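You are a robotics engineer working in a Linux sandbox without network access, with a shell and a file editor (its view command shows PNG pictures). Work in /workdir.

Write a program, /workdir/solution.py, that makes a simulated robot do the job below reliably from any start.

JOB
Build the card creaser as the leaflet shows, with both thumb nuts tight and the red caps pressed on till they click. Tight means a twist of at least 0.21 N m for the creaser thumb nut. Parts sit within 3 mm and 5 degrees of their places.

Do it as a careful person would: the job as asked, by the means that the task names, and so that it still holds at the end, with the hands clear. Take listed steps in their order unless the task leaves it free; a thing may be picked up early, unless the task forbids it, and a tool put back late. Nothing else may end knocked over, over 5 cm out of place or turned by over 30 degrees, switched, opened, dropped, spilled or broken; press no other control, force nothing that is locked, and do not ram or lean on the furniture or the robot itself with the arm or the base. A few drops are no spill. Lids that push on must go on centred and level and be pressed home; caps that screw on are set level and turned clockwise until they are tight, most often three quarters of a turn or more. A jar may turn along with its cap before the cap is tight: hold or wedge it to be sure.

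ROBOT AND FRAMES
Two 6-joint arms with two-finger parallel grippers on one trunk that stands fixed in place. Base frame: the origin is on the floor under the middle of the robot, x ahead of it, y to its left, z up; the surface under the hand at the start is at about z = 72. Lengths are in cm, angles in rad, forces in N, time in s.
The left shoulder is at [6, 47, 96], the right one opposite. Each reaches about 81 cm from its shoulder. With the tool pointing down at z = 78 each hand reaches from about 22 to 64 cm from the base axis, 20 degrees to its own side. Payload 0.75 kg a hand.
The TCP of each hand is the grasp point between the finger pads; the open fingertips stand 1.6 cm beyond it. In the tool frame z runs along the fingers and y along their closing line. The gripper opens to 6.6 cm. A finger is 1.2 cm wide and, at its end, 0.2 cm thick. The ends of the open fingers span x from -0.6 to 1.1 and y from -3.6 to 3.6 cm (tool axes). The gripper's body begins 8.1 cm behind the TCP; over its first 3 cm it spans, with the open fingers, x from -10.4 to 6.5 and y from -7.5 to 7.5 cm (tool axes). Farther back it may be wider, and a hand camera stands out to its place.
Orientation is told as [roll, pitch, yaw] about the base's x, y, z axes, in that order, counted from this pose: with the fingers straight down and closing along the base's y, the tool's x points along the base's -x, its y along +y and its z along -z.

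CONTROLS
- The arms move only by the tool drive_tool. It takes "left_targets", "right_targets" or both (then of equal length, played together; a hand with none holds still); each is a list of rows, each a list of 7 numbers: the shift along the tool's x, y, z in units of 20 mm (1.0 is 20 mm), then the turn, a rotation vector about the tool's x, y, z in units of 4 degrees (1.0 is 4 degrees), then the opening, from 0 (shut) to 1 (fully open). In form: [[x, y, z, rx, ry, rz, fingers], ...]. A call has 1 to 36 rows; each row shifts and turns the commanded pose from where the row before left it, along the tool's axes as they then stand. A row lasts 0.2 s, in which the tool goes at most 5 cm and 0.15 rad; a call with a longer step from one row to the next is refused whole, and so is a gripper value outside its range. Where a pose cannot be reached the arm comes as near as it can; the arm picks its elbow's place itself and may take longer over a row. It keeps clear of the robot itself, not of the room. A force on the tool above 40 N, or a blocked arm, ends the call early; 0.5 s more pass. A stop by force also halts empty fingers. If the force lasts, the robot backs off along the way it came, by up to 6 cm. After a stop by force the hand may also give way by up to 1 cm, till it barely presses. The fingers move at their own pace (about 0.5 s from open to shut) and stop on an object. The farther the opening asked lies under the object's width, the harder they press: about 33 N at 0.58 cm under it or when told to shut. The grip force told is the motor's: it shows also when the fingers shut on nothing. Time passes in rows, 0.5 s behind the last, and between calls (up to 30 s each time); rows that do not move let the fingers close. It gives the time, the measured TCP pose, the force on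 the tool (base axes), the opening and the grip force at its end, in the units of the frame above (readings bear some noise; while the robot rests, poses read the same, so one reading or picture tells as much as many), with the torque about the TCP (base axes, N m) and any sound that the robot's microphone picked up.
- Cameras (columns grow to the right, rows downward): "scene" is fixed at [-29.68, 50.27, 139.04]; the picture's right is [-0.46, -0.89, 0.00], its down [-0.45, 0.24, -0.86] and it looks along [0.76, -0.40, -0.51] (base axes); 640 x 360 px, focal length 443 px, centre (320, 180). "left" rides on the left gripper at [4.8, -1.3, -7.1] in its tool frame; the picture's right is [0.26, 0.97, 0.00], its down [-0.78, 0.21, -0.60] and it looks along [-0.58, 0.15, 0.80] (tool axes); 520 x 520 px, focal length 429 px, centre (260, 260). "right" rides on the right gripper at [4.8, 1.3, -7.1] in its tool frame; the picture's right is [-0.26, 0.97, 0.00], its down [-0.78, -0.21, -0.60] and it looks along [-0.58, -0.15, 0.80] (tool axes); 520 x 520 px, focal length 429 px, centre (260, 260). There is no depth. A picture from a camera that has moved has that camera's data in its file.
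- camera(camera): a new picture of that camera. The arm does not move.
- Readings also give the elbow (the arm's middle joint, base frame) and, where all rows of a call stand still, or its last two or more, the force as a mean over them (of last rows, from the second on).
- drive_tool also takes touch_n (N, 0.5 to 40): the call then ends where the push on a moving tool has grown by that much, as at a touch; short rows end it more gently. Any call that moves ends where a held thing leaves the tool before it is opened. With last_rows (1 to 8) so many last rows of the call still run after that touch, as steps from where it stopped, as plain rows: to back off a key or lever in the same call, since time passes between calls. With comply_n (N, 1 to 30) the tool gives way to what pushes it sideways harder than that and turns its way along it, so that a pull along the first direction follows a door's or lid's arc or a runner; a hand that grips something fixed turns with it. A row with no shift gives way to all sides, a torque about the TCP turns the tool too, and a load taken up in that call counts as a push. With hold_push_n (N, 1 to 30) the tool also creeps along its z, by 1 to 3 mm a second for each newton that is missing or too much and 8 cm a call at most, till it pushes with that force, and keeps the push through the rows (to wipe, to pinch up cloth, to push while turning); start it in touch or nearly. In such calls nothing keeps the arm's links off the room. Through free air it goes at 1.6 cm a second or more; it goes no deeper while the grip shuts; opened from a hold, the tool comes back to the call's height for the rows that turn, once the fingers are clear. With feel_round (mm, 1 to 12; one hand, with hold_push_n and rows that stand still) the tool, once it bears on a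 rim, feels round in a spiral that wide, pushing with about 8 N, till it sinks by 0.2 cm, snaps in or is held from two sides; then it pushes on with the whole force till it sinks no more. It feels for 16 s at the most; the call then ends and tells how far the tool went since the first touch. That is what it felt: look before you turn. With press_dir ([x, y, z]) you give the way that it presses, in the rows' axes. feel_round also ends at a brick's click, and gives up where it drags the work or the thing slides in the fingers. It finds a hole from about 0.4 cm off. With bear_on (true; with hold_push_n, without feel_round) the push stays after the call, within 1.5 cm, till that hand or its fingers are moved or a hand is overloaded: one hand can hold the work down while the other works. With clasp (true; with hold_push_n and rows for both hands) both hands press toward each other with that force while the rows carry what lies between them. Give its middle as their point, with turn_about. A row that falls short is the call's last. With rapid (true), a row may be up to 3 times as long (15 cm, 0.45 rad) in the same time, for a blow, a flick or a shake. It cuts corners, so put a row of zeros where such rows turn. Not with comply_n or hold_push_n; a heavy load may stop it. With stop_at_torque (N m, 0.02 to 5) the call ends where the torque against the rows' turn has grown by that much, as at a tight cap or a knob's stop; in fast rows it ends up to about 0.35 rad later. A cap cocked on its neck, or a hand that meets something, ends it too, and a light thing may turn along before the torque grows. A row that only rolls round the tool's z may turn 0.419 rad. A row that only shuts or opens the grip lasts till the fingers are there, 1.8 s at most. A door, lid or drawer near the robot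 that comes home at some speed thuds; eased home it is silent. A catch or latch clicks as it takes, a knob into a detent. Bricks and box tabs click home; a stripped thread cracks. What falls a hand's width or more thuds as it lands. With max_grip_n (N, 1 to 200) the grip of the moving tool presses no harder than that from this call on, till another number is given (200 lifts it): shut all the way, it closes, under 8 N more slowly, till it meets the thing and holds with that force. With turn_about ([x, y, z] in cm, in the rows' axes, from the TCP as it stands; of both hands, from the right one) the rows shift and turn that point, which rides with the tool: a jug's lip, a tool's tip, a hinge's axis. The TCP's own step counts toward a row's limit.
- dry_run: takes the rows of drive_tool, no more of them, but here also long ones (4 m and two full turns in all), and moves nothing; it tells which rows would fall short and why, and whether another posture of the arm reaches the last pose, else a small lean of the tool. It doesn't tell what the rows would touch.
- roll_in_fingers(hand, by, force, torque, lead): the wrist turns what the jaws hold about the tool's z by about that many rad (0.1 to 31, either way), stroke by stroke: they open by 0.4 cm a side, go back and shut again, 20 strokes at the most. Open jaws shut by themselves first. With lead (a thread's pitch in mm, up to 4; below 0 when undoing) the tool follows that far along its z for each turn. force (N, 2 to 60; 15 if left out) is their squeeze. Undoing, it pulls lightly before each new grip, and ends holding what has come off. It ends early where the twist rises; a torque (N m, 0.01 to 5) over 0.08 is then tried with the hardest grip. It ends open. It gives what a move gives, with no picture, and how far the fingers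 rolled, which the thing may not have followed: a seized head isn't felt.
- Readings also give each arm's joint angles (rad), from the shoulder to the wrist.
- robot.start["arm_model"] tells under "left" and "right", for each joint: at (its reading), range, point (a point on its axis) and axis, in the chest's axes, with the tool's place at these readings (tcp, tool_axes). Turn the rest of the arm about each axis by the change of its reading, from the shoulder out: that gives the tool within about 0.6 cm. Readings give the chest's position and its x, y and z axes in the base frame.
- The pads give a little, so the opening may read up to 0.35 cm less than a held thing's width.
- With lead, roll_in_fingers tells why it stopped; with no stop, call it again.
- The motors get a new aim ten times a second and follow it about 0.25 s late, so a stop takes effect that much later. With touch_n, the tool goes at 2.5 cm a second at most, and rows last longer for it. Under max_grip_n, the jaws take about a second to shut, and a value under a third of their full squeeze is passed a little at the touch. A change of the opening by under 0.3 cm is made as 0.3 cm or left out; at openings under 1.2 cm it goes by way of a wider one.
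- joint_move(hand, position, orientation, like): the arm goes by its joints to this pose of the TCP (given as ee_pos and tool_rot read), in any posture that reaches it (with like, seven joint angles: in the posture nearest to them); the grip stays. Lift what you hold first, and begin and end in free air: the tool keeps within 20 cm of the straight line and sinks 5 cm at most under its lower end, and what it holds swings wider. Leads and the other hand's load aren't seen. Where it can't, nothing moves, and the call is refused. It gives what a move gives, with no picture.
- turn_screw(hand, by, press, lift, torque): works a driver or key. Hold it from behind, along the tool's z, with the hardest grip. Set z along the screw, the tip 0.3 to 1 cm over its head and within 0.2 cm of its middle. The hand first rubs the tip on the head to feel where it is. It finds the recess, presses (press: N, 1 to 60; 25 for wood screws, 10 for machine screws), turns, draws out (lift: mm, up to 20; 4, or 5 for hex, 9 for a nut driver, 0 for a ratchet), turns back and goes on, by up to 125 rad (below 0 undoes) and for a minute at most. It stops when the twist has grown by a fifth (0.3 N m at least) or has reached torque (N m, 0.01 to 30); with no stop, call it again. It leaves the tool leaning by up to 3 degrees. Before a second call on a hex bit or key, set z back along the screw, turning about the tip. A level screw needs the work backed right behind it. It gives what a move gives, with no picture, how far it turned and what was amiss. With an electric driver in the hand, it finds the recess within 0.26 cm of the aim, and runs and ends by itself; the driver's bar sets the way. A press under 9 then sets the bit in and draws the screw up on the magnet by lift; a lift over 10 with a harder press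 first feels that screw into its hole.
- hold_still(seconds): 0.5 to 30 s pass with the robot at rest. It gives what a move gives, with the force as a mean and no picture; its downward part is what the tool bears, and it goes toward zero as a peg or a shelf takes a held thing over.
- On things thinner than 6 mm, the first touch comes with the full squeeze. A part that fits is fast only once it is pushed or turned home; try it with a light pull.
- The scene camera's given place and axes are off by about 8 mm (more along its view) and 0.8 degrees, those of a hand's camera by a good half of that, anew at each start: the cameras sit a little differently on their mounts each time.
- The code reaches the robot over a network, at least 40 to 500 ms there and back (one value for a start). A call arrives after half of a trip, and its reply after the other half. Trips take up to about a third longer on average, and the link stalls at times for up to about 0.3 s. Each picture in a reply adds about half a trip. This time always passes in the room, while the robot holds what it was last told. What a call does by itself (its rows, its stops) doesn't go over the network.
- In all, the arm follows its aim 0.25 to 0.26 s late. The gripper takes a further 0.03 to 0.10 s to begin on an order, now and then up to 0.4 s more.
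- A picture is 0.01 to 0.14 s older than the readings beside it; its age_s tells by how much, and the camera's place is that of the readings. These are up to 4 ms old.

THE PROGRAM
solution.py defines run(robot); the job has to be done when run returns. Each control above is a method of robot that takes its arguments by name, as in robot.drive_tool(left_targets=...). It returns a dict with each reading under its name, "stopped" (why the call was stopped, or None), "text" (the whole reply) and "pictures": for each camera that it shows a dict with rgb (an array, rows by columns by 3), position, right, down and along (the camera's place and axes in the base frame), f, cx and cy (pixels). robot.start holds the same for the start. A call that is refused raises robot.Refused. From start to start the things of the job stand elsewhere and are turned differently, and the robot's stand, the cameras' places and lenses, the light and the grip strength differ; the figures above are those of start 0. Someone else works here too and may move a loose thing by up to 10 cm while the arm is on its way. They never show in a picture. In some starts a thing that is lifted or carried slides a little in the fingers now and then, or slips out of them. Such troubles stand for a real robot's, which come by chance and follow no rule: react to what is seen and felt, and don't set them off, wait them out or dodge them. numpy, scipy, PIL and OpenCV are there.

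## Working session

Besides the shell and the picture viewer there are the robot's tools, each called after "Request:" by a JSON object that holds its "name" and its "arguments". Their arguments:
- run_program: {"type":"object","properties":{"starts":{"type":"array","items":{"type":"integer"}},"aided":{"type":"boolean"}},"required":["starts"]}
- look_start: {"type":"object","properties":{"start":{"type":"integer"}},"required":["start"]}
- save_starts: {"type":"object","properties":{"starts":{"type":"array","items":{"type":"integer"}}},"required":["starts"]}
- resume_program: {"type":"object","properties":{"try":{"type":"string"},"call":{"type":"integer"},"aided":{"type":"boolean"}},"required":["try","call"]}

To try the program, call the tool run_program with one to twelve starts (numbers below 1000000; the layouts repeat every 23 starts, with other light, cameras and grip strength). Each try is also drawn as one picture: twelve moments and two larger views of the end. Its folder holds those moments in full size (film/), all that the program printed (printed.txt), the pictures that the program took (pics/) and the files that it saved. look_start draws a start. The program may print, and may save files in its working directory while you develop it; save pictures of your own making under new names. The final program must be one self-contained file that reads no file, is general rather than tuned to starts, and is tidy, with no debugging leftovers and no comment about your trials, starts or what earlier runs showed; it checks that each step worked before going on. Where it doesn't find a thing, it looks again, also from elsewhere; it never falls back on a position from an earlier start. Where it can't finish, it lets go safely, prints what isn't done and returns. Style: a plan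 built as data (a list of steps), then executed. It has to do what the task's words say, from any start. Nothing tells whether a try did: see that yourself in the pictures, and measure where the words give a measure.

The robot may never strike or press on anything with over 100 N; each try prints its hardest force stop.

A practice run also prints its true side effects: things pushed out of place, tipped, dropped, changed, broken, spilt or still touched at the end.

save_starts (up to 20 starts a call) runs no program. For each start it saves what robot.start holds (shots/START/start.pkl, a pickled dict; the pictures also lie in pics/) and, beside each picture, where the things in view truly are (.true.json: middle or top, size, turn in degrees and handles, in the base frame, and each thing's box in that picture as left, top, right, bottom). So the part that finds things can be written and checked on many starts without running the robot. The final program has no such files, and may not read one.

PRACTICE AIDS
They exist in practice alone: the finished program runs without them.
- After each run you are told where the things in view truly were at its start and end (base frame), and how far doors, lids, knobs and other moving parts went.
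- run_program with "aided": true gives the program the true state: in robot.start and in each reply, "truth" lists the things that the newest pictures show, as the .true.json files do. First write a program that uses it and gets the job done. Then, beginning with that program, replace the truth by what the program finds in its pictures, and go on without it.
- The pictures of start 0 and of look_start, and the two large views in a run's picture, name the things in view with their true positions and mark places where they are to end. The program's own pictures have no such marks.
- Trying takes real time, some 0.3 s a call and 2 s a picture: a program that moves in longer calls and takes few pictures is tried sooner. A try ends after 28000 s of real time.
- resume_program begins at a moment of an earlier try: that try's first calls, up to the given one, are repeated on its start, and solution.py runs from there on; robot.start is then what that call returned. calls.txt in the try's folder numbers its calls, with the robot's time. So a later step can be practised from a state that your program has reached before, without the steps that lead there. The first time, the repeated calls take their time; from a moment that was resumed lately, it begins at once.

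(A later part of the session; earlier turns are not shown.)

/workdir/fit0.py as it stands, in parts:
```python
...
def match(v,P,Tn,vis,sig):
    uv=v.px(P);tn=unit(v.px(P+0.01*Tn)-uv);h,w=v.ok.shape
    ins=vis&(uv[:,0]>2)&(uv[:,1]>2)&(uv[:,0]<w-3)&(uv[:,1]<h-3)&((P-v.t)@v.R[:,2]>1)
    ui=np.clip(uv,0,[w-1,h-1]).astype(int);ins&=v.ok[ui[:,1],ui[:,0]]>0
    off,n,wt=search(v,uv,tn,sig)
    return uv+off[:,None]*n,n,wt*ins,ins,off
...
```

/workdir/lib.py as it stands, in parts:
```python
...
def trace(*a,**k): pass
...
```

```bash
cd /workdir; cat tr.sh; for s in 58 59 60 61 62 63 64 65 66 67 68 69; do echo "--- $s"; grep -E "setback|shove|search|ease" runs/041_start$s/trace.txt | cut -c1-150 | head -40; done
```

```text
#!/bin/bash
# compact trace
sed -E 's/np.float64//g; s/\[ +/[/g; s/ +\]/]/g; s/ +/ /g; s/-0\. /0 /g; s/-0\.\]/0]/g; s/0\. /0 /g; s/0\.\]/0]/g; s/([ \[-])0\.([0-9])/\1.\2/g' "$@"
--- 58
100 207s creaser 0.85 135 [ 0.07  0.06 -0.01 -0.   -0.    0.  ]
120 255s creaser 0.91 152 [ 0.06  0.    0.01  0.    0.   -0.  ]
135 286s creaser 0.83 159 [ 0.01 -0.   -0.    0.    0.    0.  ]
145 305s creaser 0.87 201 [ 0.01 -0.01 -0.    0.    0.    0.  ]
164 349s creaser 0.88 134 [-0.11 -0.03  0.   -0.    0.    0.  ]
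184 402s creaser 0.88 215 [-0.1  -0.03  0.01 -0.    0.    0.  ]
188 415s creaser 0.79 324 [-0.03  0.02 -0.01  0.    0.    0.  ]
204 456s creaser 0.88 80 [-0.01 -0.01  0.01  0.    0.   -0.  ]
207 462s creaser 0.84 150 [ 0.01 -0.01 -0.01 -0.   -0.   -0.  ]
222 500s creaser 0.85 253 [ 0.01 -0.04  0.01  0.    0.   -0.  ]
238 537s creaser 0.79 103 [-0.03  0.    0.02  0.    0.    0.  ]
249 561s creaser 0.84 221 [ 0.02  0.    0.02 -0.    0.   -0.  ]
265 606s creaser 0.93 63 [-0.12 -0.05 -0.   -0.    0.    0.  ]
268 612s creaser 0.79 209 [-0.02 -0.01  0.   -0.    0.    0.  ]
281 643s creaser 0.89 239 [-0.1  -0.03  0.01 -0.    0.    0.  ]
299 691s creaser 0.83 339 [-0.01 -0.02  0.01 -0.    0.   -0.  ]
325 760s creaser 0.83 373 [ 0.01 -0.    0.02 -0.    0.   -0.  ]
340 800s setback the wheel isn't in the fingers
355 839s search wheel [(np.float64(0.93), array([22.88, 21.09, 73.85]))]
372 881s creaser 0.87 146 [-0.02  0.01  0.01 -0.    0.    0.  ]
388 918s creaser 0.89 255 [ 0.02  0.01  0.   -0.    0.    0.  ]
404 948s creaser 0.89 138 [-0.07 -0.03  0.01 -0.    0.   -0.  ]
415 974s creaser 0.89 194 [-0.06 -0.02  0.01 -0.    0.    0.  ]
419 987s creaser 0.78 284 [ 0.05  0.02  0.    0.    0.   -0.  ]
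438 1035s creaser 0.86 72 [-0.09 -0.06  0.   -0.    0.    0.  ]
441 1041s creaser 0.77 275 [ 0.   -0.02 -0.   -0.    0.    0.  ]
456 1078s creaser 0.89 199 [-0.04 -0.05  0.   -0.    0.    0.  ]
482 1157s setback the ring isn't where it was
495 1189s search ring [(np.float64(0.99), array([24.48,  2.59, 73.74]))]
516 1241s creaser 0.91 85 [ 0.04 -0.03 -0.    0.   -0.    0.  ]
519 1246s creaser 0.84 325 [ 0.07 -0.01 -0.01  0.   -0.   -0.  ]
531 1271s creaser 0.84 156 [ 0.03 -0.01 -0.01 -0.    0.    0.  ]
571 1366s creaser 0.84 82 [-0.04 -0.1   0.    0.    0.   -0.  ]
574 1370s creaser 0.82 303 [ 0.01 -0.02  0.   -0.    0.    0.  ]
598 1433s creaser 0.83 105 [-0.02 -0.03  0.02 -0.    0.    0.  ]
617 1478s creaser 0.88 14 [ 0.06  0.01  0.    0.    0.   -0.  ]
620 1484s creaser 0.83 127 [ 0.07  0.07  0.01  0.    0.   -0.  ]
640 1538s creaser 0.41 9 [ 0.01 -0.02 -0.    0.    0.   -0.  ]
644 1552s creaser 0.76 255 [ 0.02 -0.03 -0.   -0.    0.    0.  ]
660 1585s creaser 0.70 195 [ 0.01  0.01 -0.    0.    0.    0.  ]
--- 59
107 224s creaser 0.72 210 [-0.03  0.02 -0.    0.   -0.    0.  ]
122 253s creaser 0.80 234 [ 0.    0.02  0.    0.   -0.    0.  ]
125 260s creaser 0.87 379 [0.01 0.01 0.01 0.   0.   0.  ]
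128 266s creaser 0.79 253 [-0.04  0.05  0.01 -0.   -0.    0.  ]
132 276s creaser 0.74 280 [ 0.04 -0.03 -0.01  0.   -0.    0.  ]
132 276s setback the axle hasn't come to its place
    self.search(part.kind, part.centre)
  File "solution.py", line 1670, in search
--- 60
97 190s creaser 0.90 112 [ 0.02 -0.04 -0.01 -0.   -0.   -0.  ]
108 211s creaser 0.72 205 [ 0.01  0.   -0.01 -0.   -0.    0.  ]
126 245s creaser 0.85 199 [ 0.02  0.03  0.   -0.   -0.    0.  ]
141 277s creaser 0.80 258 [ 0.01  0.03 -0.   -0.   -0.    0.  ]
158 314s creaser 0.90 138 [ 0.07  0.08 -0.01  0.   -0.   -0.  ]
172 345s creaser 0.80 250 [ 0.04  0.06 -0.01  0.   -0.   -0.  ]
176 359s creaser 0.79 296 [ 0.01 -0.02  0.   -0.   -0.   -0.  ]
194 399s creaser 0.94 73 [-0.03 -0.05  0.01  0.    0.    0.  ]
197 405s creaser 0.64 172 [-0.07 -0.01  0.01  0.   -0.    0.  ]
212 439s creaser 0.89 264 [-0.   -0.03  0.    0.   -0.    0.  ]
227 475s creaser 0.89 106 [ 0.   -0.    0.01  0.   -0.    0.  ]
240 500s creaser 0.89 241 [-0.    0.    0.01  0.   -0.    0.  ]
256 534s creaser 0.92 62 [ 0.07  0.1  -0.    0.   -0.   -0.  ]
259 540s creaser 0.81 260 [ 0.01  0.02 -0.    0.   -0.   -0.  ]
292 632s creaser 0.80 223 [ 0.07  0.07  0.01  0.   -0.   -0.01]
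305 656s setback the ring can't be put anywhere as it is held
334 727s creaser 0.89 325 [ 0.05  0.04  0.    0.   -0.    0.  ]
413 936s creaser 0.87 395 [ 0.06  0.01 -0.    0.   -0.    0.  ]
431 983s creaser 0.89 62 [ 0.05  0.1  -0.01  0.   -0.    0.  ]
434 988s creaser 0.81 272 [ 0.02  0.05 -0.02  0.   -0.   -0.  ]
451 1024s creaser 0.78 187 [ 0.04  0.07 -0.02  0.   -0.   -0.  ]
468 1068s creaser 0.92 124 [-0.03  0.01 -0.    0.   -0.    0.01]
493 1128s creaser 0.86 282 [-0.05 -0.03  0.    0.   -0.    0.  ]
509 1168s creaser 0.94 84 [ 0.05  0.11 -0.    0.   -0.   -0.  ]
512 1174s creaser 0.70 213 [ 0.07  0.01 -0.03  0.   -0.    0.  ]
522 1196s creaser 0.78 160 [-0.02  0.1  -0.    0.   -0.   -0.  ]
558 1277s creaser 0.84 113 [ 0.07  0.06 -0.    0.   -0.   -0.  ]
593 1374s creaser 0.81 110 [ 0.01  0.06 -0.    0.   -0.   -0.  ]
609 1416s creaser 0.88 106 [-0.01 -0.04 -0.    0.   -0.    0.  ]
620 1440s creaser 0.81 310 [-0.   -0.06  0.    0.   -0.    0.  ]
636 1471s creaser 0.75 198 [ 0.01 -0.02 -0.01  0.   -0.   -0.  ]
652 1510s creaser 0.78 178 [-0.   -0.05 -0.01  0.   -0.   -0.  ]
669 1544s creaser 0.67 178 [ 0.    0.02 -0.   -0.   -0.   -0.  ]
684 1578s creaser 0.74 235 [ 0.01  0.01  0.   -0.   -0.   -0.  ]
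687 1581s creaser 0.80 335 [ 0.01 -0.01 -0.   -0.   -0.   -0.  ]
701 1605s creaser 0.80 307 [-0.01 -0.02 -0.   -0.   -0.   -0.  ]
713 1626s creaser 0.79 302 [-0.02  0.    0.   -0.   -0.   -0.  ]
729 1652s creaser 0.85 62 [ 0.04  0.02 -0.   -0.   -0.   -0.  ]
732 1657s creaser 0.73 156 [-0.01  0.   -0.   -0.   -0.   -0.01]
746 1683s creaser 0.80 149 [ 0.02  0.    0.   -0.   -0.    0.  ]
--- 61
102 233s creaser 0.86 139 [ 0.02  0.01 -0.03 -0.   -0.    0.  ]
115 263s creaser 0.89 160 [ 0.01 -0.03 -0.02 -0.   -0.   -0.  ]
133 302s creaser 0.88 197 [ 0.02  0.   -0.03 -0.   -0.    0.  ]
146 330s creaser 0.92 267 [ 0.02 -0.01 -0.01  0.   -0.    0.  ]
161 368s creaser 0.93 334 [-0.    0.   -0.01  0.   -0.   -0.  ]
174 399s creaser 0.92 394 [-0.   -0.02 -0.    0.   -0.   -0.  ]
177 406s creaser 0.93 321 [-0.01  0.03 -0.01 -0.    0.   -0.  ]
192 439s creaser 0.95 107 [-0.01 -0.01 -0.    0.    0.    0.  ]
205 470s creaser 0.93 196 [-0.04  0.02 -0.   -0.   -0.    0.  ]
208 475s creaser 0.91 464 [ 0.01 -0.01 -0.02 -0.    0.   -0.  ]
248 593s creaser 0.93 140 [-0.   -0.03 -0.   -0.   -0.    0.  ]
300 732s creaser 0.91 252 [ 0.03 -0.01 -0.01  0.   -0.    0.  ]
316 772s creaser 0.93 105 [-0.03 -0.    0.   -0.   -0.   -0.  ]
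327 798s creaser 0.94 231 [-0.04 -0.    0.   -0.    0.   -0.  ]
367 907s creaser 0.92 100 [ 0.01 -0.01 -0.01  0.   -0.   -0.  ]
390 964s creaser 0.94 203 [ 0.01 -0.01 -0.    0.   -0.    0.  ]
429 1062s creaser 0.98 85 [-0. -0.  0. -0. -0.  0.]
432 1068s creaser 0.88 289 [ 0.02  0.01  0.    0.    0.   -0.  ]
446 1105s creaser 0.95 212 [-0.02 -0.01  0.    0.   -0.    0.  ]
462 1155s creaser 0.93 118 [-0.06 -0.01 -0.    0.    0.   -0.  ]
476 1189s creaser 0.97 119 [-0.07 -0.01  0.   -0.    0.   -0.  ]
480 1203s creaser 0.88 410 [-0.01  0.01 -0.01 -0.   -0.   -0.  ]
484 1222s setback the wheel isn't where it was
498 1256s search wheel [(np.float64(0.9), array([51.19,  5.78, 73.91]))]
533 1345s creaser 0.90 84 [ 0.04 -0.01 -0.01 -0.   -0.   -0.  ]
536 1350s creaser 0.82 203 [ 0.06  0.   -0.01  0.   -0.   -0.  ]
546 1373s creaser 0.95 92 [ 0.05 -0.   -0.01 -0.   -0.   -0.  ]
586 1472s creaser 0.93 157 [ 0.04 -0.   -0.02 -0.   -0.   -0.  ]
598 1498s creaser 0.91 140 [ 0.03 -0.   -0.01 -0.   -0.   -0.  ]
616 1542s creaser 0.98 45 [-0.05  0.   -0.    0.   -0.   -0.  ]
619 1548s creaser 0.84 128 [-0.06  0.03 -0.01 -0.    0.    0.  ]
664 1688s creaser 0.94 97 [-0.05  0.01 -0.    0.    0.   -0.  ]
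680 1728s creaser 0.81 93 [ 0.04  0.01  0.    0.   -0.   -0.  ]
683 1733s creaser 0.88 138 [ 0.02  0.01  0.    0.   -0.   -0.  ]
695 1763s creaser 0.91 63 [ 0.03  0.01  0.    0.   -0.   -0.  ]
713 1802s creaser 0.82 209 [ 0.01  0.02 -0.01  0.    0.    0.  ]
737 1869s creaser 0.88 190 [ 0.03 -0.   -0.01  0.   -0.    0.  ]
740 1874s creaser 0.87 324 [ 0.03 -0.02 -0.01  0.   -0.   -0.  ]
752 1899s creaser 0.88 322 [ 0.03 -0.02 -0.    0.   -0.   -0.  ]
770 1937s creaser 0.89 50 [0.04 0.04 0.   0.   0.   0.  ]
--- 62
103 250s creaser 0.95 204 [ 0.1  -0.04  0.01  0.   -0.    0.  ]
114 274s creaser 0.92 199 [ 0.09 -0.07  0.01  0.   -0.    0.  ]
130 313s creaser 0.92 152 [ 0.02 -0.03 -0.01  0.   -0.   -0.  ]
141 342s creaser 0.94 182 [ 0.   -0.01 -0.    0.   -0.   -0.  ]
157 383s creaser 0.92 116 [-0.07  0.01 -0.    0.   -0.   -0.  ]
171 416s creaser 0.93 255 [-0.07  0.01  0.    0.   -0.   -0.  ]
189 459s creaser 0.90 78 [ 0.07 -0.04  0.    0.    0.    0.  ]
192 465s creaser 0.85 218 [ 0.04  0.02  0.01  0.   -0.    0.  ]
214 520s creaser 0.91 252 [ 0.08  0.02  0.01  0.   -0.    0.  ]
220 538s setback the ring isn't where it was
232 560s search ring [(np.float64(1.03), array([32.86, 29.57, 73.75]))]
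249 600s creaser 0.94 109 [ 0.1   0.02  0.01  0.   -0.    0.  ]
266 640s creaser 0.90 243 [ 0.1  -0.    0.01  0.   -0.    0.  ]
281 678s creaser 0.91 90 [-0.05 -0.01 -0.    0.   -0.   -0.  ]
284 683s creaser 0.87 231 [-0.07  0.01  0.01  0.   -0.   -0.  ]
298 716s creaser 0.94 256 [-0.05 -0.02 -0.    0.   -0.   -0.  ]
315 756s creaser 0.89 243 [-0.01  0.01 -0.    0.   -0.   -0.  ]
328 788s creaser 0.90 284 [-0.01  0.    0.01  0.   -0.   -0.  ]
344 823s creaser 0.83 267 [-0.02  0.02 -0.    0.   -0.   -0.  ]
362 872s creaser 0.84 355 [-0.03 -0.    0.01  0.   -0.   -0.  ]
381 927s creaser 0.93 132 [-0.01  0.01  0.01  0.    0.   -0.  ]
403 983s creaser 0.94 223 [-0.03  0.01  0.01  0.    0.    0.  ]
406 989s creaser 0.79 320 [ 0.01 -0.02 -0.   -0.    0.    0.  ]
422 1028s creaser 0.91 176 [ 0.    0.   -0.01  0.   -0.   -0.  ]
444 1083s creaser 0.92 303 [-0.02 -0.01 -0.01  0.   -0.   -0.  ]
483 1183s creaser 0.96 122 [-0.02  0.01  0.01 -0.    0.    0.  ]
491 1201s creaser 0.93 117 [-0.   -0.01  0.   -0.   -0.    0.  ]
507 1239s creaser 0.79 293 [ 0.01  0.01 -0.01  0.   -0.    0.  ]
527 1285s creaser 0.81 373 [ 0.  0. -0.  0. -0.  0.]
545 1324s creaser 0.85 202 [ 0.01  0.02 -0.01  0.   -0.    0.  ]
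558 1356s creaser 0.86 230 [-0.01  0.   -0.01  0.   -0.    0.  ]
579 1416s creaser 0.96 99 [ 0.01 -0.01 -0.   -0.   -0.   -0.  ]
582 1421s creaser 0.73 208 [ 0.01  0.   -0.   -0.   -0.   -0.  ]
607 1498s creaser 0.86 159 [-0.    0.01 -0.    0.    0.   -0.  ]
611 1512s creaser 0.85 151 [-0.03  0.02 -0.01  0.   -0.   -0.  ]
614 1519s creaser 0.88 295 [-0.02  0.02 -0.    0.    0.    0.  ]
618 1531s creaser 0.77 214 [-0.02  0.08  0.03 -0.   -0.    0.  ]
618 1531s setback the sleeve hasn't come to its place
630 1555s search sleeve [(np.float64(0.87), array([38.04, -2.72, 74.23]))]
669 1664s creaser 0.89 125 [-0.03 -0.05  0.    0.   -0.   -0.  ]
--- 63
101 204s creaser 0.89 131 [-0.    0.03 -0.02 -0.    0.   -0.  ]
115 230s creaser 0.91 167 [ 0.02  0.   -0.01  0.    0.   -0.  ]
132 262s creaser 0.85 188 [-0.    0.03 -0.03  0.   -0.    0.  ]
148 296s creaser 0.91 270 [-0.   -0.02 -0.02 -0.   -0.    0.  ]
164 329s creaser 0.87 165 [-0.    0.03 -0.01 -0.    0.    0.  ]
179 362s creaser 0.93 310 [ 0.04  0.02 -0.02 -0.    0.   -0.  ]
194 395s creaser 0.90 80 [-0.03 -0.02  0.    0.    0.   -0.  ]
197 400s creaser 0.87 229 [ 0.    0.04 -0.    0.   -0.   -0.  ]
210 429s creaser 0.93 264 [-0.02  0.02 -0.01  0.   -0.    0.  ]
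227 460s creaser 0.94 147 [ 0.02  0.01 -0.01 -0.   -0.    0.  ]
239 485s creaser 0.95 264 [ 0.    0.02 -0.    0.   -0.    0.  ]
255 519s creaser 0.95 144 [-0.02  0.02  0.01 -0.    0.   -0.  ]
270 553s creaser 0.91 213 [-0.03  0.01 -0.01 -0.    0.   -0.  ]
273 560s creaser 0.91 494 [-0.01 -0.01 -0.   -0.    0.   -0.  ]
291 600s creaser 0.98 136 [ 0.01  0.09  0.02  0.   -0.    0.  ]
302 621s creaser 0.94 194 [ 0.03  0.05  0.01  0.   -0.    0.  ]
305 626s creaser 0.90 355 [ 0.01 -0.02 -0.01 -0.    0.   -0.  ]
322 667s creaser 0.82 308 [-0.01  0.    0.01 -0.    0.   -0.  ]
336 703s creaser 0.83 410 [ 0.01 -0.01  0.02  0.    0.   -0.  ]
352 739s creaser 0.88 147 [-0.05  0.01  0.   -0.    0.   -0.  ]
377 814s creaser 0.88 135 [-0.02  0.04  0.   -0.    0.   -0.  ]
381 827s creaser 0.90 360 [0.02 0.01 0.   0.   0.   0.  ]
397 858s creaser 0.96 87 [-0.02  0.04  0.02  0.    0.    0.  ]
400 863s creaser 0.84 193 [0.01 0.08 0.   0.   0.   0.  ]
411 886s creaser 0.93 175 [-0.03 -0.    0.    0.   -0.    0.  ]
450 987s creaser 0.94 153 [ 0.02 -0.01 -0.01 -0.   -0.   -0.  ]
459 1004s creaser 0.91 118 [ 0.02  0.01 -0.01 -0.   -0.   -0.  ]
478 1062s creaser 0.81 351 [-0.02 -0.02  0.01 -0.    0.   -0.  ]
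491 1090s creaser 0.80 487 [-0.01 -0.01  0.04  0.    0.   -0.  ]
508 1130s creaser 0.84 140 [-0.03  0.01  0.    0.    0.    0.  ]
527 1174s creaser 0.92 95 [-0.    0.01  0.    0.   -0.    0.  ]
545 1205s creaser 0.82 179 [ 0.01  0.   -0.01 -0.   -0.   -0.  ]
556 1230s creaser 0.90 164 [ 0.01 -0.03 -0.   -0.   -0.    0.  ]
559 1233s creaser 0.91 351 [ 0.02  0.01 -0.01  0.    0.    0.  ]
575 1259s creaser 0.86 57 [-0.    0.03  0.    0.    0.    0.  ]
578 1264s creaser 0.84 157 [-0.03 -0.01 -0.    0.    0.   -0.  ]
592 1293s creaser 0.90 112 [-0.   -0.    0.01  0.    0.    0.  ]
611 1333s creaser 0.88 155 [-0.01  0.05  0.01  0.   -0.   -0.  ]
625 1360s creaser 0.85 120 [-0.    0.02  0.    0.   -0.    0.  ]
778 1724s creaser 0.69 213 [ 0.03  0.02  0.02  0.    0.   -0.  ]
--- 64
99 237s creaser 0.87 137 [ 0.06  0.07 -0.01 -0.   -0.    0.  ]
115 272s creaser 0.94 139 [ 0.    0.02  0.01  0.   -0.    0.  ]
133 312s creaser 0.85 222 [ 0.02 -0.   -0.   -0.   -0.    0.  ]
147 343s creaser 0.86 277 [ 0.01  0.02 -0.   -0.   -0.    0.  ]
163 387s creaser 0.79 147 [ 0.12  0.01  0.02 -0.   -0.   -0.  ]
176 421s creaser 0.86 269 [ 0.12 -0.03  0.02 -0.   -0.   -0.  ]
194 463s creaser 0.87 78 [-0.11  0.08  0.02  0.    0.    0.  ]
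197 469s creaser 0.88 192 [-0.09 -0.01  0.01 -0.    0.    0.  ]
223 538s creaser 0.93 270 [-0.13  0.04  0.02  0.   -0.    0.  ]
240 588s creaser 0.92 229 [ 0.05 -0.02  0.02  0.   -0.   -0.  ]
259 639s creaser 0.92 270 [ 0.05 -0.    0.03  0.   -0.   -0.  ]
276 677s creaser 0.87 85 [ 0.08 -0.    0.01 -0.    0.   -0.  ]
279 684s creaser 0.84 196 [-0.01  0.   -0.    0.   -0.   -0.  ]
292 716s creaser 0.87 288 [ 0.11 -0.02  0.02  0.   -0.   -0.  ]
332 820s creaser 0.85 146 [ 0.05  0.    0.02 -0.   -0.   -0.  ]
350 866s creaser 0.89 271 [ 0.04 -0.07  0.02  0.   -0.   -0.  ]
365 901s creaser 0.85 168 [-0.04  0.05  0.01  0.   -0.    0.  ]
376 928s creaser 0.88 322 [-0.05  0.07  0.02  0.   -0.    0.  ]
416 1027s creaser 0.91 100 [-0.02  0.03  0.    0.   -0.   -0.  ]
428 1056s creaser 0.91 190 [-0.01  0.01  0.02 -0.   -0.    0.  ]
445 1096s creaser 0.93 73 [ 0.06  0.03  0.01  0.   -0.   -0.  ]
448 1102s creaser 0.85 293 [-0.01 -0.01  0.    0.   -0.    0.  ]
460 1133s creaser 0.90 198 [ 0.04  0.01  0.01  0.   -0.   -0.  ]
497 1220s creaser 0.85 112 [ 0.05 -0.06  0.01 -0.   -0.   -0.  ]
517 1271s creaser 0.82 238 [ 0.03 -0.04  0.01  0.   -0.   -0.  ]
532 1306s creaser 0.93 202 [-0.06 -0.02  0.02  0.   -0.    0.  ]
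545 1337s creaser 0.93 307 [-0.04 -0.02  0.02  0.   -0.    0.  ]
560 1372s creaser 0.69 85 [ 0.06 -0.    0.   -0.   -0.   -0.  ]
563 1378s creaser 0.62 132 [ 0.05  0.05  0.   -0.   -0.    0.  ]
591 1450s creaser 0.82 143 [ 0.06 -0.    0.01 -0.   -0.    0.  ]
594 1457s creaser 0.72 231 [-0.1   0.   -0.01  0.   -0.    0.  ]
613 1502s creaser 0.79 181 [-0.03  0.02 -0.01 -0.   -0.    0.  ]
631 1548s creaser 0.82 250 [-0.05  0.03  0.01 -0.   -0.    0.  ]
635 1562s creaser 0.83 363 [ 0.01  0.02  0.02  0.    0.   -0.  ]
653 1599s creaser 0.62 26 [-0.01  0.03 -0.    0.   -0.   -0.  ]
656 1605s creaser 0.80 130 [ 0.09  0.06 -0.    0.    0.    0.  ]
675 1653s creaser 0.85 90 [ 0.12  0.04 -0.    0.   -0.    0.  ]
698 1714s creaser 0.66 68 [-0.01  0.04  0.   -0.   -0.    0.  ]
701 1720s creaser 0.77 189 [ 0.01  0.03 -0.    0.    0.    0.  ]
716 1756s creaser 0.58 15 [-0.05  0.05  0.   -0.   -0.    0.  ]
--- 65
99 225s creaser 0.86 108 [ 0.02 -0.06 -0.01 -0.    0.   -0.  ]
111 250s creaser 0.90 138 [-0.   -0.04 -0.01 -0.    0.   -0.  ]
126 282s creaser 0.89 181 [-0.01 -0.04 -0.    0.   -0.    0.  ]
138 306s creaser 0.91 250 [ 0.03 -0.02  0.01  0.   -0.    0.  ]
176 431s creaser 0.93 199 [ 0. -0.  0.  0. -0.  0.]
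203 501s creaser 0.95 255 [ 0.03 -0.01  0.   -0.   -0.    0.  ]
218 534s creaser 0.95 83 [-0.01  0.01  0.   -0.   -0.    0.  ]
221 540s creaser 0.89 171 [-0.02  0.02 -0.01  0.   -0.   -0.  ]
238 579s creaser 0.97 198 [-0.04 -0.01 -0.    0.   -0.    0.  ]
241 583s creaser 0.90 431 [-0.04 -0.   -0.03 -0.   -0.   -0.  ]
257 623s creaser 0.97 148 [-0.09 -0.01  0.01 -0.    0.   -0.  ]
270 655s creaser 0.96 157 [-0.1   0.02  0.   -0.    0.   -0.  ]
274 669s creaser 0.90 443 [-0.02  0.01 -0.01  0.   -0.   -0.  ]
293 720s creaser 0.98 108 [-0.12 -0.06  0.   -0.   -0.   -0.  ]
304 747s creaser 0.97 168 [-0.14 -0.04 -0.   -0.    0.   -0.  ]
308 761s creaser 0.86 469 [-0.01  0.01 -0.01  0.    0.   -0.  ]
349 879s creaser 0.96 76 [ 0.01 -0.   -0.01  0.   -0.   -0.  ]
352 884s creaser 0.91 227 [-0.03  0.02 -0.01  0.   -0.   -0.  ]
375 942s creaser 0.95 143 [ 0.01  0.03 -0.   -0.   -0.    0.  ]
392 984s creaser 0.92 105 [-0.06 -0.07  0.01 -0.    0.   -0.  ]
467 1206s creaser 0.90 228 [-0.06 -0.04  0.01 -0.   -0.   -0.  ]
508 1321s creaser 0.98 120 [ 0.04 -0.01  0.   -0.   -0.    0.  ]
520 1347s creaser 0.94 150 [ 0.02  0.    0.   -0.   -0.    0.  ]
538 1395s creaser 0.98 101 [-0.1  -0.07  0.   -0.   -0.   -0.  ]
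562 1458s creaser 0.96 126 [-0.1  -0.02 -0.   -0.    0.   -0.  ]
571 1482s setback the ring isn't where it was
585 1517s search ring []
613 1582s search ring [(np.float64(0.71), array([ 48.51, -46.02,  74.43]))]
617 1601s setback the ring isn't where it was
629 1629s search ring [(np.float64(0.64), array([ 57.27, -38.07,  74.6 ]))]
632 1648s setback the ring isn't where it was
644 1675s search ring [(np.float64(0.67), array([ 46.45, -49.83,  73.46]))]
647 1690s setback the ring isn't where it was
659 1717s search ring [(np.float64(0.67), array([ 57.2 , -38.77,  74.62]))]
665 1736s setback the ring isn't where it was
677 1763s search ring [(np.float64(0.65), array([ 46.57, -46.96,  73.67]))]
680 1780s setback the ring isn't where it was
692 1807s search ring [(np.float64(0.67), array([ 57.22, -39.22,  74.59]))]
698 1829s setback the ring isn't where it was
710 1856s search ring []
--- 66
82 168s == ease ring inf 4.01 7.30
82 168s shove ring inf 3.01
88 196s setback the ring isn't where it was
102 231s search ring [(np.float64(0.98), array([59.03, 10.54, 73.91]))]
119 276s creaser 0.89 220 [ 0.13  0.02  0.01 -0.   -0.    0.  ]
138 324s creaser 0.92 189 [ 0.14  0.04  0.01 -0.   -0.    0.  ]
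154 355s creaser 0.82 157 [ 0.04  0.03  0.02 -0.    0.    0.  ]
170 389s creaser 0.90 154 [ 0.03 -0.01  0.01  0.   -0.    0.  ]
183 445s setback the ring can't be put anywhere as it is held
216 550s setback the ring can't be put anywhere as it is held
249 634s creaser 0.92 96 [0.09 0.03 0.01 0.   0.   0.  ]
252 639s creaser 0.80 250 [ 0.08  0.05 -0.01 -0.   -0.   -0.  ]
265 668s creaser 0.91 171 [ 0.09  0.04  0.01  0.   -0.    0.  ]
282 711s creaser 0.68 165 [ 0.01  0.08  0.    0.   -0.    0.  ]
311 793s creaser 0.68 378 [ 0.02  0.06  0.01  0.   -0.    0.  ]
329 834s creaser 0.95 120 [ 0.11  0.07  0.    0.   -0.   -0.01]
344 868s creaser 0.91 208 [ 0.08  0.07  0.    0.   -0.   -0.01]
348 882s creaser 0.82 447 [ 0.04  0.03 -0.01 -0.    0.   -0.  ]
365 930s creaser 0.89 91 [ 0.03  0.11 -0.    0.   -0.    0.  ]
368 935s creaser 0.89 127 [ 0.01  0.09 -0.    0.   -0.   -0.  ]
383 974s creaser 0.85 139 [ 0.04  0.07  0.01  0.   -0.    0.  ]
387 988s creaser 0.76 310 [-0.02  0.01 -0.   -0.    0.   -0.  ]
404 1039s creaser 0.70 362 [-0.05  0.04  0.01 -0.   -0.    0.  ]
417 1074s creaser 0.72 429 [-0.05  0.03  0.   -0.   -0.    0.  ]
436 1120s creaser 0.70 135 [ 0.    0.02 -0.    0.   -0.    0.  ]
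451 1155s creaser 0.70 371 [-0.    0.    0.    0.   -0.    0.01]
469 1194s creaser 0.91 127 [ 0.09  0.05 -0.    0.   -0.   -0.01]
485 1237s creaser 0.87 202 [ 0.09  0.03 -0.    0.   -0.   -0.01]
503 1277s creaser 0.89 92 [ 0.01  0.06 -0.    0.   -0.    0.  ]
506 1282s creaser 0.89 127 [ 0.02  0.03  0.    0.   -0.   -0.  ]
559 1429s creaser 0.91 138 [-0.    0.04  0.    0.   -0.    0.  ]
575 1460s creaser 0.87 103 [ 0.05  0.01  0.    0.   -0.    0.  ]
591 1499s creaser 0.83 119 [ 0.04  0.01  0.01  0.   -0.    0.  ]
606 1528s creaser 0.96 48 [ 0.03  0.02  0.    0.   -0.   -0.  ]
609 1533s creaser 0.83 221 [ 0.01 -0.03 -0.02  0.   -0.   -0.  ]
627 1576s creaser 0.95 84 [-0. -0. -0.  0. -0. -0.]
646 1625s creaser 0.00 0 [0. 0. 0. 0. 0. 0.]
649 1631s creaser 0.78 72 [ 0.04 -0.04  0.    0.    0.   -0.  ]
653 1641s creaser 0.87 47 [ 0.03 -0.07 -0.    0.    0.   -0.  ]
657 1649s creaser 0.80 15 [ 0.07 -0.02  0.    0.    0.   -0.  ]
--- 67
97 193s creaser 0.88 160 [-0.02  0.06 -0.01 -0.    0.   -0.  ]
120 244s creaser 0.93 157 [ 0.    0.05  0.    0.    0.   -0.  ]
137 276s creaser 0.87 210 [-0.02  0.   -0.01  0.   -0.    0.  ]
154 313s creaser 0.90 277 [-0.02 -0.01 -0.01  0.    0.    0.  ]
171 354s creaser 0.85 370 [ 0.03 -0.04 -0.    0.   -0.    0.  ]
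181 374s creaser 0.86 434 [-0.   -0.    0.01  0.   -0.    0.  ]
185 387s creaser 0.82 342 [ 0.02  0.06 -0.02  0.    0.    0.  ]
202 427s creaser 0.91 113 [ 0.01 -0.06 -0.    0.   -0.    0.  ]
219 468s creaser 0.87 324 [-0.01 -0.06 -0.    0.   -0.    0.  ]
234 498s creaser 0.83 162 [-0.01  0.02 -0.01  0.   -0.    0.  ]
248 529s creaser 0.89 278 [-0.   -0.   -0.01  0.   -0.    0.  ]
265 569s creaser 0.92 122 [ 0.06  0.08  0.    0.   -0.   -0.  ]
291 637s creaser 0.92 206 [ 0.07  0.03  0.01  0.   -0.   -0.01]
307 671s creaser 0.87 347 [-0.04  0.    0.   -0.   -0.    0.  ]
318 692s creaser 0.88 404 [-0.05 -0.    0.01 -0.   -0.    0.  ]
334 731s creaser 0.95 90 [ 0.03  0.01  0.    0.   -0.   -0.  ]
337 735s creaser 0.77 269 [ 0.02  0.01 -0.01  0.   -0.   -0.  ]
357 783s creaser 0.90 179 [ 0.02  0.03 -0.    0.   -0.   -0.  ]
372 809s creaser 0.89 112 [-0.01  0.01 -0.01  0.   -0.   -0.  ]
391 858s creaser 0.94 114 [ 0.02  0.02 -0.    0.   -0.   -0.  ]
406 891s creaser 0.93 131 [ 0.01  0.04  0.    0.   -0.   -0.  ]
419 920s creaser 0.91 163 [ 0.02  0.07  0.    0.   -0.   -0.  ]
435 955s creaser 0.93 111 [ 0.05  0.01 -0.    0.   -0.   -0.  ]
456 1013s creaser 0.91 155 [ 0.06 -0.01  0.    0.   -0.    0.  ]
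475 1059s creaser 0.87 109 [-0.05 -0.08 -0.    0.   -0.    0.  ]
486 1078s creaser 0.84 323 [-0.07 -0.08 -0.    0.   -0.    0.01]
501 1112s creaser 0.94 54 [ 0.03  0.05 -0.01  0.   -0.   -0.  ]
504 1118s creaser 0.82 189 [-0.01  0.05  0.01  0.   -0.   -0.  ]
520 1156s creaser 0.88 138 [ 0.04  0.02 -0.01  0.   -0.   -0.  ]
523 1161s creaser 0.85 269 [-0.04 -0.05 -0.    0.   -0.   -0.  ]
560 1256s creaser 0.89 102 [-0.02 -0.07 -0.01 -0.   -0.    0.  ]
572 1283s creaser 0.87 203 [-0.03 -0.06 -0.01 -0.    0.    0.  ]
575 1291s creaser 0.78 357 [ 0.03  0.03 -0.    0.    0.   -0.  ]
593 1322s creaser 0.89 45 [ 0.02  0.03  0.    0.    0.   -0.  ]
596 1327s creaser 0.86 150 [ 0.01  0.07  0.   -0.    0.   -0.  ]
631 1401s creaser 0.86 111 [ 0.02  0.02  0.    0.    0.   -0.  ]
651 1446s creaser 0.76 281 [-0.07  0.06 -0.01  0.   -0.   -0.  ]
662 1470s creaser 0.80 231 [-0.08  0.07 -0.01  0.   -0.   -0.  ]
818 1848s creaser 0.72 180 [-0.08 -0.03 -0.01  0.   -0.    0.  ]
839 1893s creaser 0.80 238 [ 0.03 -0.   -0.    0.   -0.    0.  ]
--- 68
97 225s creaser 0.94 168 [-0.1   0.01 -0.   -0.    0.    0.  ]
107 246s creaser 0.97 157 [-0.1   0.05  0.    0.    0.    0.  ]
122 278s creaser 0.78 142 [-0.02 -0.05 -0.    0.    0.    0.  ]
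134 303s creaser 0.90 169 [-0.04 -0.04 -0.01  0.    0.    0.  ]
141 323s setback the ring isn't where it was
153 348s search ring [(np.float64(1.02), array([45.93, 32.95, 73.77]))]
169 386s creaser 0.96 130 [-0.05 -0.    0.   -0.    0.   -0.  ]
181 415s creaser 0.94 242 [-0.03  0.01 -0.   -0.    0.   -0.  ]
200 461s creaser 0.95 65 [ 0.01 -0.01 -0.    0.   -0.    0.  ]
203 467s creaser 0.88 231 [ 0.   -0.03 -0.    0.    0.   -0.  ]
244 577s creaser 0.92 265 [ 0.03 -0.05 -0.    0.   -0.   -0.  ]
256 605s setback the left arm found no free way
284 678s creaser 0.91 217 [ 0.01  0.01 -0.   -0.    0.   -0.  ]
305 735s creaser 0.90 259 [ 0.    0.02 -0.   -0.    0.   -0.  ]
322 775s creaser 0.99 73 [-0.02 -0.02  0.   -0.    0.   -0.  ]
325 781s creaser 0.80 261 [-0.02 -0.03 -0.01 -0.    0.    0.  ]
347 840s creaser 0.95 223 [-0.02 -0.03  0.   -0.    0.   -0.  ]
364 890s creaser 0.92 238 [ 0.02 -0.04  0.02  0.    0.   -0.  ]
390 958s creaser 0.93 265 [ 0.05 -0.04  0.01  0.    0.   -0.  ]
406 996s creaser 0.88 160 [-0.01  0.03 -0.   -0.    0.   -0.  ]
421 1031s creaser 0.90 268 [ 0.02  0.04 -0.01 -0.    0.   -0.  ]
439 1082s creaser 0.84 161 [-0.   -0.02  0.    0.    0.    0.  ]
544 1368s setback the ring didn't go on
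571 1432s creaser 0.84 96 [-0.   -0.04  0.01 -0.    0.   -0.  ]
574 1438s creaser 0.85 324 [ 0.02 -0.01 -0.   -0.   -0.   -0.  ]
667 1701s setback the ring didn't go on
694 1769s creaser 0.87 82 [-0.05 -0.04 -0.    0.   -0.   -0.  ]
697 1774s creaser 0.77 212 [ 0.   -0.04  0.    0.   -0.    0.  ]
789 2030s setback the ring didn't go on
818 2100s creaser 0.86 87 [-0.02 -0.03  0.   -0.    0.   -0.  ]
821 2106s creaser 0.75 318 [ 0.   -0.01  0.   -0.   -0.   -0.  ]
915 2365s setback the ring didn't go on
943 2436s creaser 0.82 109 [-0.01 -0.02  0.   -0.    0.   -0.  ]
1032 2688s setback the ring didn't go on
1062 2770s creaser 0.93 122 [-0.12 -0.04  0.    0.    0.   -0.  ]
1148 3040s setback the ring didn't go on
1181 3127s creaser 0.90 109 [-0.02 -0.03  0.01 -0.    0.    0.  ]
1232 3284s creaser 0.95 118 [-0.01 -0.03  0.   -0.    0.    0.  ]
1235 3288s creaser 0.75 290 [-0.01 -0.01 -0.01 -0.    0.    0.  ]
1250 3326s creaser 0.96 89 [-0.03  0.    0.   -0.    0.    0.  ]
--- 69
82 160s == ease ring inf 2.16 5.28
104 225s == ease bridge inf inf inf
104 225s shove bridge 5.26 inf
113 261s shoved True [ 4.76 -2.75 -0.92] [-0.91  0.39 -1.24 -0.02  0.03  0.01] [-9.1 -2.2  4.6]
124 281s search bridge [(np.float64(1.07), array([ 67.84, -22.24,  72.4 ]))]
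124 281s == ease bridge 3.95 3.95 6.89
124 281s shove bridge 3.50 2.95
141 330s creaser 0.85 179 [-0.1   0.11 -0.02 -0.    0.   -0.  ]
157 367s creaser 0.84 174 [-0.09  0.12 -0.    0.    0.   -0.  ]
172 398s creaser 0.81 200 [-0.05 -0.04 -0.01  0.    0.    0.  ]
192 448s creaser 0.85 259 [-0.01 -0.04 -0.    0.    0.    0.  ]
195 458s setback the ring isn't where it was
207 480s search ring [(np.float64(1.02), array([ 39.68, -35.7 ,  73.67]))]
222 510s creaser 0.91 96 [-0.1   0.14  0.01  0.    0.    0.  ]
225 515s creaser 0.77 215 [-0.08  0.07  0.01  0.    0.   -0.  ]
239 546s creaser 0.80 208 [-0.1  -0.01  0.02  0.    0.   -0.  ]
254 576s creaser 0.89 77 [-0.11  0.18  0.02  0.    0.    0.  ]
257 581s creaser 0.72 232 [ 0.01  0.06 -0.01  0.    0.   -0.  ]
275 622s creaser 0.80 242 [-0.08  0.12  0.01  0.    0.   -0.  ]
295 677s creaser 0.79 344 [ 0.06  0.01  0.01 -0.    0.    0.  ]
308 709s creaser 0.81 372 [0.06 0.02 0.01 0.   0.   0.  ]
312 720s creaser 0.81 438 [ 0.01  0.06  0.    0.    0.   -0.  ]
351 832s creaser 0.92 93 [ 0.11  0.04 -0.    0.   -0.    0.  ]
354 837s creaser 0.95 133 [ 0.13  0.02  0.   -0.   -0.    0.  ]
371 882s creaser 0.89 230 [ 0.13  0.04 -0.    0.   -0.    0.  ]
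410 990s creaser 0.85 127 [-0.06 -0.    0.    0.   -0.    0.  ]
439 1064s creaser 0.84 227 [-0.05 -0.04  0.01  0.    0.   -0.  ]
456 1107s creaser 0.90 283 [-0.01 -0.05 -0.   -0.   -0.   -0.  ]
468 1134s creaser 0.83 416 [ 0.   -0.05  0.    0.   -0.   -0.  ]
485 1172s creaser 0.94 147 [ 0.04  0.06 -0.    0.    0.   -0.  ]
502 1219s creaser 0.96 126 [ 0.04  0.07 -0.01  0.    0.   -0.  ]
506 1232s creaser 0.76 371 [-0.02  0.04  0.    0.    0.    0.  ]
544 1324s creaser 0.81 106 [-0.04  0.06  0.02  0.    0.    0.  ]
555 1348s creaser 0.80 182 [-0.06  0.02  0.02  0.    0.   -0.  ]
571 1390s creaser 0.91 73 [ 0.07  0.08 -0.01 -0.    0.    0.  ]
574 1396s creaser 0.87 123 [ 0.13  0.02  0.01 -0.    0.    0.  ]
634 1577s creaser 0.92 65 [ 0.12  0.06 -0.   -0.    0.    0.  ]
638 1591s creaser 0.81 405 [ 0.05 -0.    0.01  0.    0.    0.  ]
654 1627s creaser 0.94 42 [ 0.06  0.    0.   -0.   -0.   -0.  ]
657 1634s creaser 0.82 188 [ 0.09 -0.    0.   -0.    0.   -0.  ]
```

```bash
cd /workdir && for r in runs/037_start* runs/041_start*; do echo "$r $(stat -c '%y' $r/trace.txt | cut -c6-19) first pic $(stat -c '%y' $r/pics/$(ls $r/pics | head -1) | cut -c12-19) last $(stat -c '%y' $r/pics/$(ls $r/pics | tail -1) | cut -c12-19) pics $(ls $r/pics/*.png | wc -l) calls $(wc -l < $r/calls.txt)"; done; stat -c '%y %n' runs/036*/trace.txt runs/038*/trace.txt /tmp/src_037; nproc; uptime
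```

```text
runs/037_start46 12-25 21:57:48 first pic 00:00:00 last 00:00:00 pics 205 calls 1073
runs/037_start47 12-25 21:12:47 first pic 00:00:00 last 00:00:00 pics 42 calls 208
runs/037_start48 12-25 22:50:26 first pic 00:00:00 last 00:00:00 pics 192 calls 1268
runs/037_start49 12-25 21:49:19 first pic 00:00:00 last 00:00:00 pics 146 calls 826
runs/037_start50 12-25 23:46:07 first pic 00:00:00 last 00:00:00 pics 249 calls 1733
runs/037_start51 12-25 21:24:20 first pic 00:00:00 last 00:00:00 pics 80 calls 430
runs/037_start52 12-25 22:39:35 first pic 00:00:00 last 00:00:00 pics 198 calls 1201
runs/037_start53 12-25 22:35:28 first pic 00:00:00 last 00:00:00 pics 197 calls 1146
runs/037_start54 12-25 23:31:16 first pic 00:00:00 last 00:00:00 pics 305 calls 1797
runs/037_start55 12-25 22:14:50 first pic 00:00:00 last 00:00:00 pics 218 calls 1138
runs/037_start56 12-25 21:13:12 first pic 00:00:00 last 00:00:00 pics 65 calls 246
runs/037_start57 12-25 22:26:12 first pic 00:00:00 last 00:00:00 pics 236 calls 1332
runs/041_start58 12-26 02:58:11 first pic 00:00:00 last 00:00:00 pics 206 calls 1317
runs/041_start59 12-26 00:58:11 first pic 00:00:00 last 00:00:00 pics 44 calls 144
runs/041_start60 12-26 02:58:52 first pic 00:00:00 last 00:00:00 pics 187 calls 1288
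runs/041_start61 12-26 03:03:21 first pic 00:00:00 last 00:00:00 pics 197 calls 1305
runs/041_start62 12-26 03:34:45 first pic 00:00:00 last 00:00:00 pics 448 calls 2075
runs/041_start63 12-26 02:31:24 first pic 00:00:00 last 00:00:00 pics 170 calls 1096
runs/041_start64 12-26 02:54:51 first pic 00:00:00 last 00:00:00 pics 183 calls 1208
runs/041_start65 12-26 01:35:05 first pic 00:00:00 last 00:00:00 pics 158 calls 751
runs/041_start66 12-26 03:06:22 first pic 00:00:00 last 00:00:00 pics 229 calls 1493
runs/041_start67 12-26 02:46:10 first pic 00:00:00 last 00:00:00 pics 171 calls 1175
runs/041_start68 12-26 03:02:46 first pic 00:00:00 last 00:00:00 pics 247 calls 1674
runs/041_start69 12-26 04:01:02 first pic 00:00:00 last 00:00:00 pics 281 calls 2127
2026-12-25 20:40:22.047048418 +0000 runs/036_start9/trace.txt
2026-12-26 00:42:28.576550269 +0000 runs/038_start46/trace.txt
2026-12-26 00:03:17.493137664 +0000 /tmp/src_037
2
 04:05:28 up 14:22,  0 users,  load average: 0.00, 0.00, 0.00
```

```bash
cd /workdir && cat > t61.py <<'EOF'
import glob,os,re,numpy as np,datetime as dt
for pre,t0 in (('041','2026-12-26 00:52:10'),):
    t0=None
    for r in sorted(glob.glob(f'runs/{pre}_*')):
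        L=open(r+'/trace.txt').read().splitlines()
        def first(p):
            for l in L:
                if p in l: return int(l.split()[1][:-1])
        end=max(int(l.split()[1][:-1]) for l in L if re.match(r'\d+ \d+s',l))
        d=dt.datetime.fromtimestamp(os.path.getmtime(r+'/trace.txt'));real=(d.hour*60+d.minute+d.second/60-52.2)
        print(r[-2:],f'{real:.0f}min',[first('== '+p) for p in ('left axle','ring of layer 3','left sleeve','bridge','left nut','right nut','left cap','feed')],end, 'strokes',sum(' placed ' in l for l in L),'twists',sum(' twist ' in l for l in L))
EOF
python3 t61.py; for s in 58 60 61 62 63 64 65 66 67 68 69; do echo "--- $s"; grep -E " setback | shove| search | == ease" runs/041_start$s/trace.txt | ./tr.sh | cut -c1-110 | uniq -f2 -c | head -24; done
```

```text
58 126min [157, 643, 1433, 1652, 1780, 2242, 2686, 3098] 3151 strokes 20 twists 153
59 6min [165, None, None, None, None, None, None, None] 298 strokes 0 twists 0
60 127min [147, 632, 1440, 1626, 1683, 2121, 2563, 2863] 2926 strokes 20 twists 155
61 131min [179, 798, 1688, 1899, 1979, 2496, 2951, 3210] 3271 strokes 21 twists 156
62 163min [187, 716, 1285, 1699, 1772, 2360, 2912, None] 5359 strokes 22 twists 165
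63 99min [154, 560, 1090, 1233, 1293, 1724, 2146, 2332] 2392 strokes 20 twists 158
64 123min [174, 716, 1337, 1562, 1653, 2152, 2728, 2959] 3020 strokes 20 twists 154
65 43min [171, 761, None, None, None, None, None, None] 1964 strokes 0 twists 0
66 134min [231, 988, 1576, 1813, 1895, 2563, 3127, 3491] 3563 strokes 40 twists 155
67 114min [147, 637, 1078, 1291, 1401, 1848, 2301, 2559] 2616 strokes 20 twists 172
68 131min [172, 840, 3623, 3940, None, None, None, None] 4381 strokes 0 twists 0
69 189min [281, 882, 1670, 1891, 2023, None, None, None] 5348 strokes 26 twists 77
--- 58
      1 340 800s setback the wheel isn't in the fingers
      1 355 839s search wheel [((0.93), array([22.88, 21.09, 73.85]))]
      1 482 1157s setback the ring isn't where it was
      1 495 1189s search ring [((0.99), array([24.48, 2.59, 73.74]))]
      1 1173 2821s setback the cap lies otherwise than it seemed to
--- 60
      1 305 656s setback the ring can't be put anywhere as it is held
--- 61
      1 484 1222s setback the wheel isn't where it was
      1 498 1256s search wheel [((0.9), array([51.19, 5.78, 73.91]))]
--- 62
      1 220 538s setback the ring isn't where it was
      1 232 560s search ring [((1.03), array([32.86, 29.57, 73.75]))]
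      1 618 1531s setback the sleeve hasn't come to its place
      1 630 1555s search sleeve [((0.87), array([38.04, -2.72, 74.23]))]
      1 1248 3160s setback the cap hasn't come to its place
      6 1260 3185s search cap []
      1 1430 3639s setback no cap was found that the arms can bring to its place
      3 1442 3669s search cap []
      1 1522 3882s setback no cap was found that the arms can bring to its place
      3 1534 3913s search cap []
      1 1614 4123s setback no cap was found that the arms can bring to its place
      3 1626 4152s search cap []
      1 1706 4365s setback no cap was found that the arms can bring to its place
      3 1718 4397s search cap []
      1 1798 4614s setback no cap was found that the arms can bring to its place
      3 1810 4646s search cap []
      1 1890 4862s setback no cap was found that the arms can bring to its place
      3 1902 4895s search cap []
      1 1982 5110s setback no cap was found that the arms can bring to its place
      3 1994 5142s search cap []
      1 2074 5359s setback no cap was found that the arms can bring to its place
--- 63
--- 64
--- 65
      1 571 1482s setback the ring isn't where it was
      1 585 1517s search ring []
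      1 613 1582s search ring [((0.71), array([48.51, -46.02, 74.43]))]
      1 617 1601s setback the ring isn't where it was
      1 629 1629s search ring [((0.64), array([57.27, -38.07, 74.6]))]
      1 632 1648s setback the ring isn't where it was
      1 644 1675s search ring [((0.67), array([46.45, -49.83, 73.46]))]
      1 647 1690s setback the ring isn't where it was
      1 659 1717s search ring [((0.67), array([57.2 , -38.77, 74.62]))]
      1 665 1736s setback the ring isn't where it was
      1 677 1763s search ring [((0.65), array([46.57, -46.96, 73.67]))]
      1 680 1780s setback the ring isn't where it was
      1 692 1807s search ring [((0.67), array([57.22, -39.22, 74.59]))]
      1 698 1829s setback the ring isn't where it was
      1 710 1856s search ring []
      1 737 1915s search ring [((0.7), array([48.47, -46.02, 74.54]))]
      1 744 1943s setback the ring lies otherwise than it seemed to
      1 750 1964s setback the ring isn't where it was
--- 66
      1 82 168s == ease ring inf 4.01 7.30
      1 82 168s shove ring inf 3.01
      1 88 196s setback the ring isn't where it was
      1 102 231s search ring [((0.98), array([59.03, 10.54, 73.91]))]
      2 183 445s setback the ring can't be put anywhere as it is held
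      2 1308 3141s setback the cap lies otherwise than it seemed to
--- 67
--- 68
      1 141 323s setback the ring isn't where it was
      1 153 348s search ring [((1.02), array([45.93, 32.95, 73.77]))]
      1 256 605s setback the left arm found no free way
      6 544 1368s setback the ring didn't go on
      1 1509 3979s setback the bridge isn't in the fingers
      3 1521 4000s search bridge []
      1 1610 4224s search bridge [((0.52), array([51.14, 3.03, 73.5]))]
      1 1613 4232s shove bridge 9.44 inf
      1 1621 4261s shoved False [.66 -4.65 0] [.23 .12 .21 0 0 .01] [-5.7 4.4 1.7]
      1 1633 4289s search bridge [((0.69), array([50.76, 1.05, 73.41]))]
      1 1637 4305s shove bridge inf inf
      1 1637 4305s setback no bridge was found that the arms can bring to its place
      1 1643 4318s shove bridge inf inf
      1 1643 4318s setback no bridge was found that the arms can bring to its place
      1 1649 4331s shove bridge inf inf
      1 1649 4331s setback no bridge was found that the arms can bring to its place
      1 1655 4343s shove bridge inf inf
      1 1655 4343s setback no bridge was found that the arms can bring to its place
      1 1661 4355s shove bridge inf inf
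      1 1661 4355s setback no bridge was found that the arms can bring to its place
      1 1667 4368s shove bridge inf inf
      1 1667 4368s setback no bridge was found that the arms can bring to its place
      1 1673 4381s shove bridge inf inf
      1 1673 4381s setback no bridge was found that the arms can bring to its place
--- 69
      1 82 160s == ease ring inf 2.16 5.28
      1 104 225s == ease bridge inf inf inf
      1 104 225s shove bridge 5.26 inf
      1 113 261s shoved True [4.76 -2.75 -.92] [-.91 .39 -1.24 -.02 .03 .01] [-9.1 -2.2 4.6]
      1 124 281s search bridge [((1.07), array([67.84, -22.24, 72.4]))]
      1 124 281s == ease bridge 3.95 3.95 6.89
      1 124 281s shove bridge 3.50 2.95
      1 195 458s setback the ring isn't where it was
      1 207 480s search ring [((1.02), array([39.68, -35.7 , 73.67]))]
      1 1173 2780s setback the nut hasn't come to its place
      1 1185 2800s search nut []
      1 1212 2858s search nut [((0.65), array([59.38, -39.78, 74.65]))]
      7 1351 3249s setback the nut didn't go on
```

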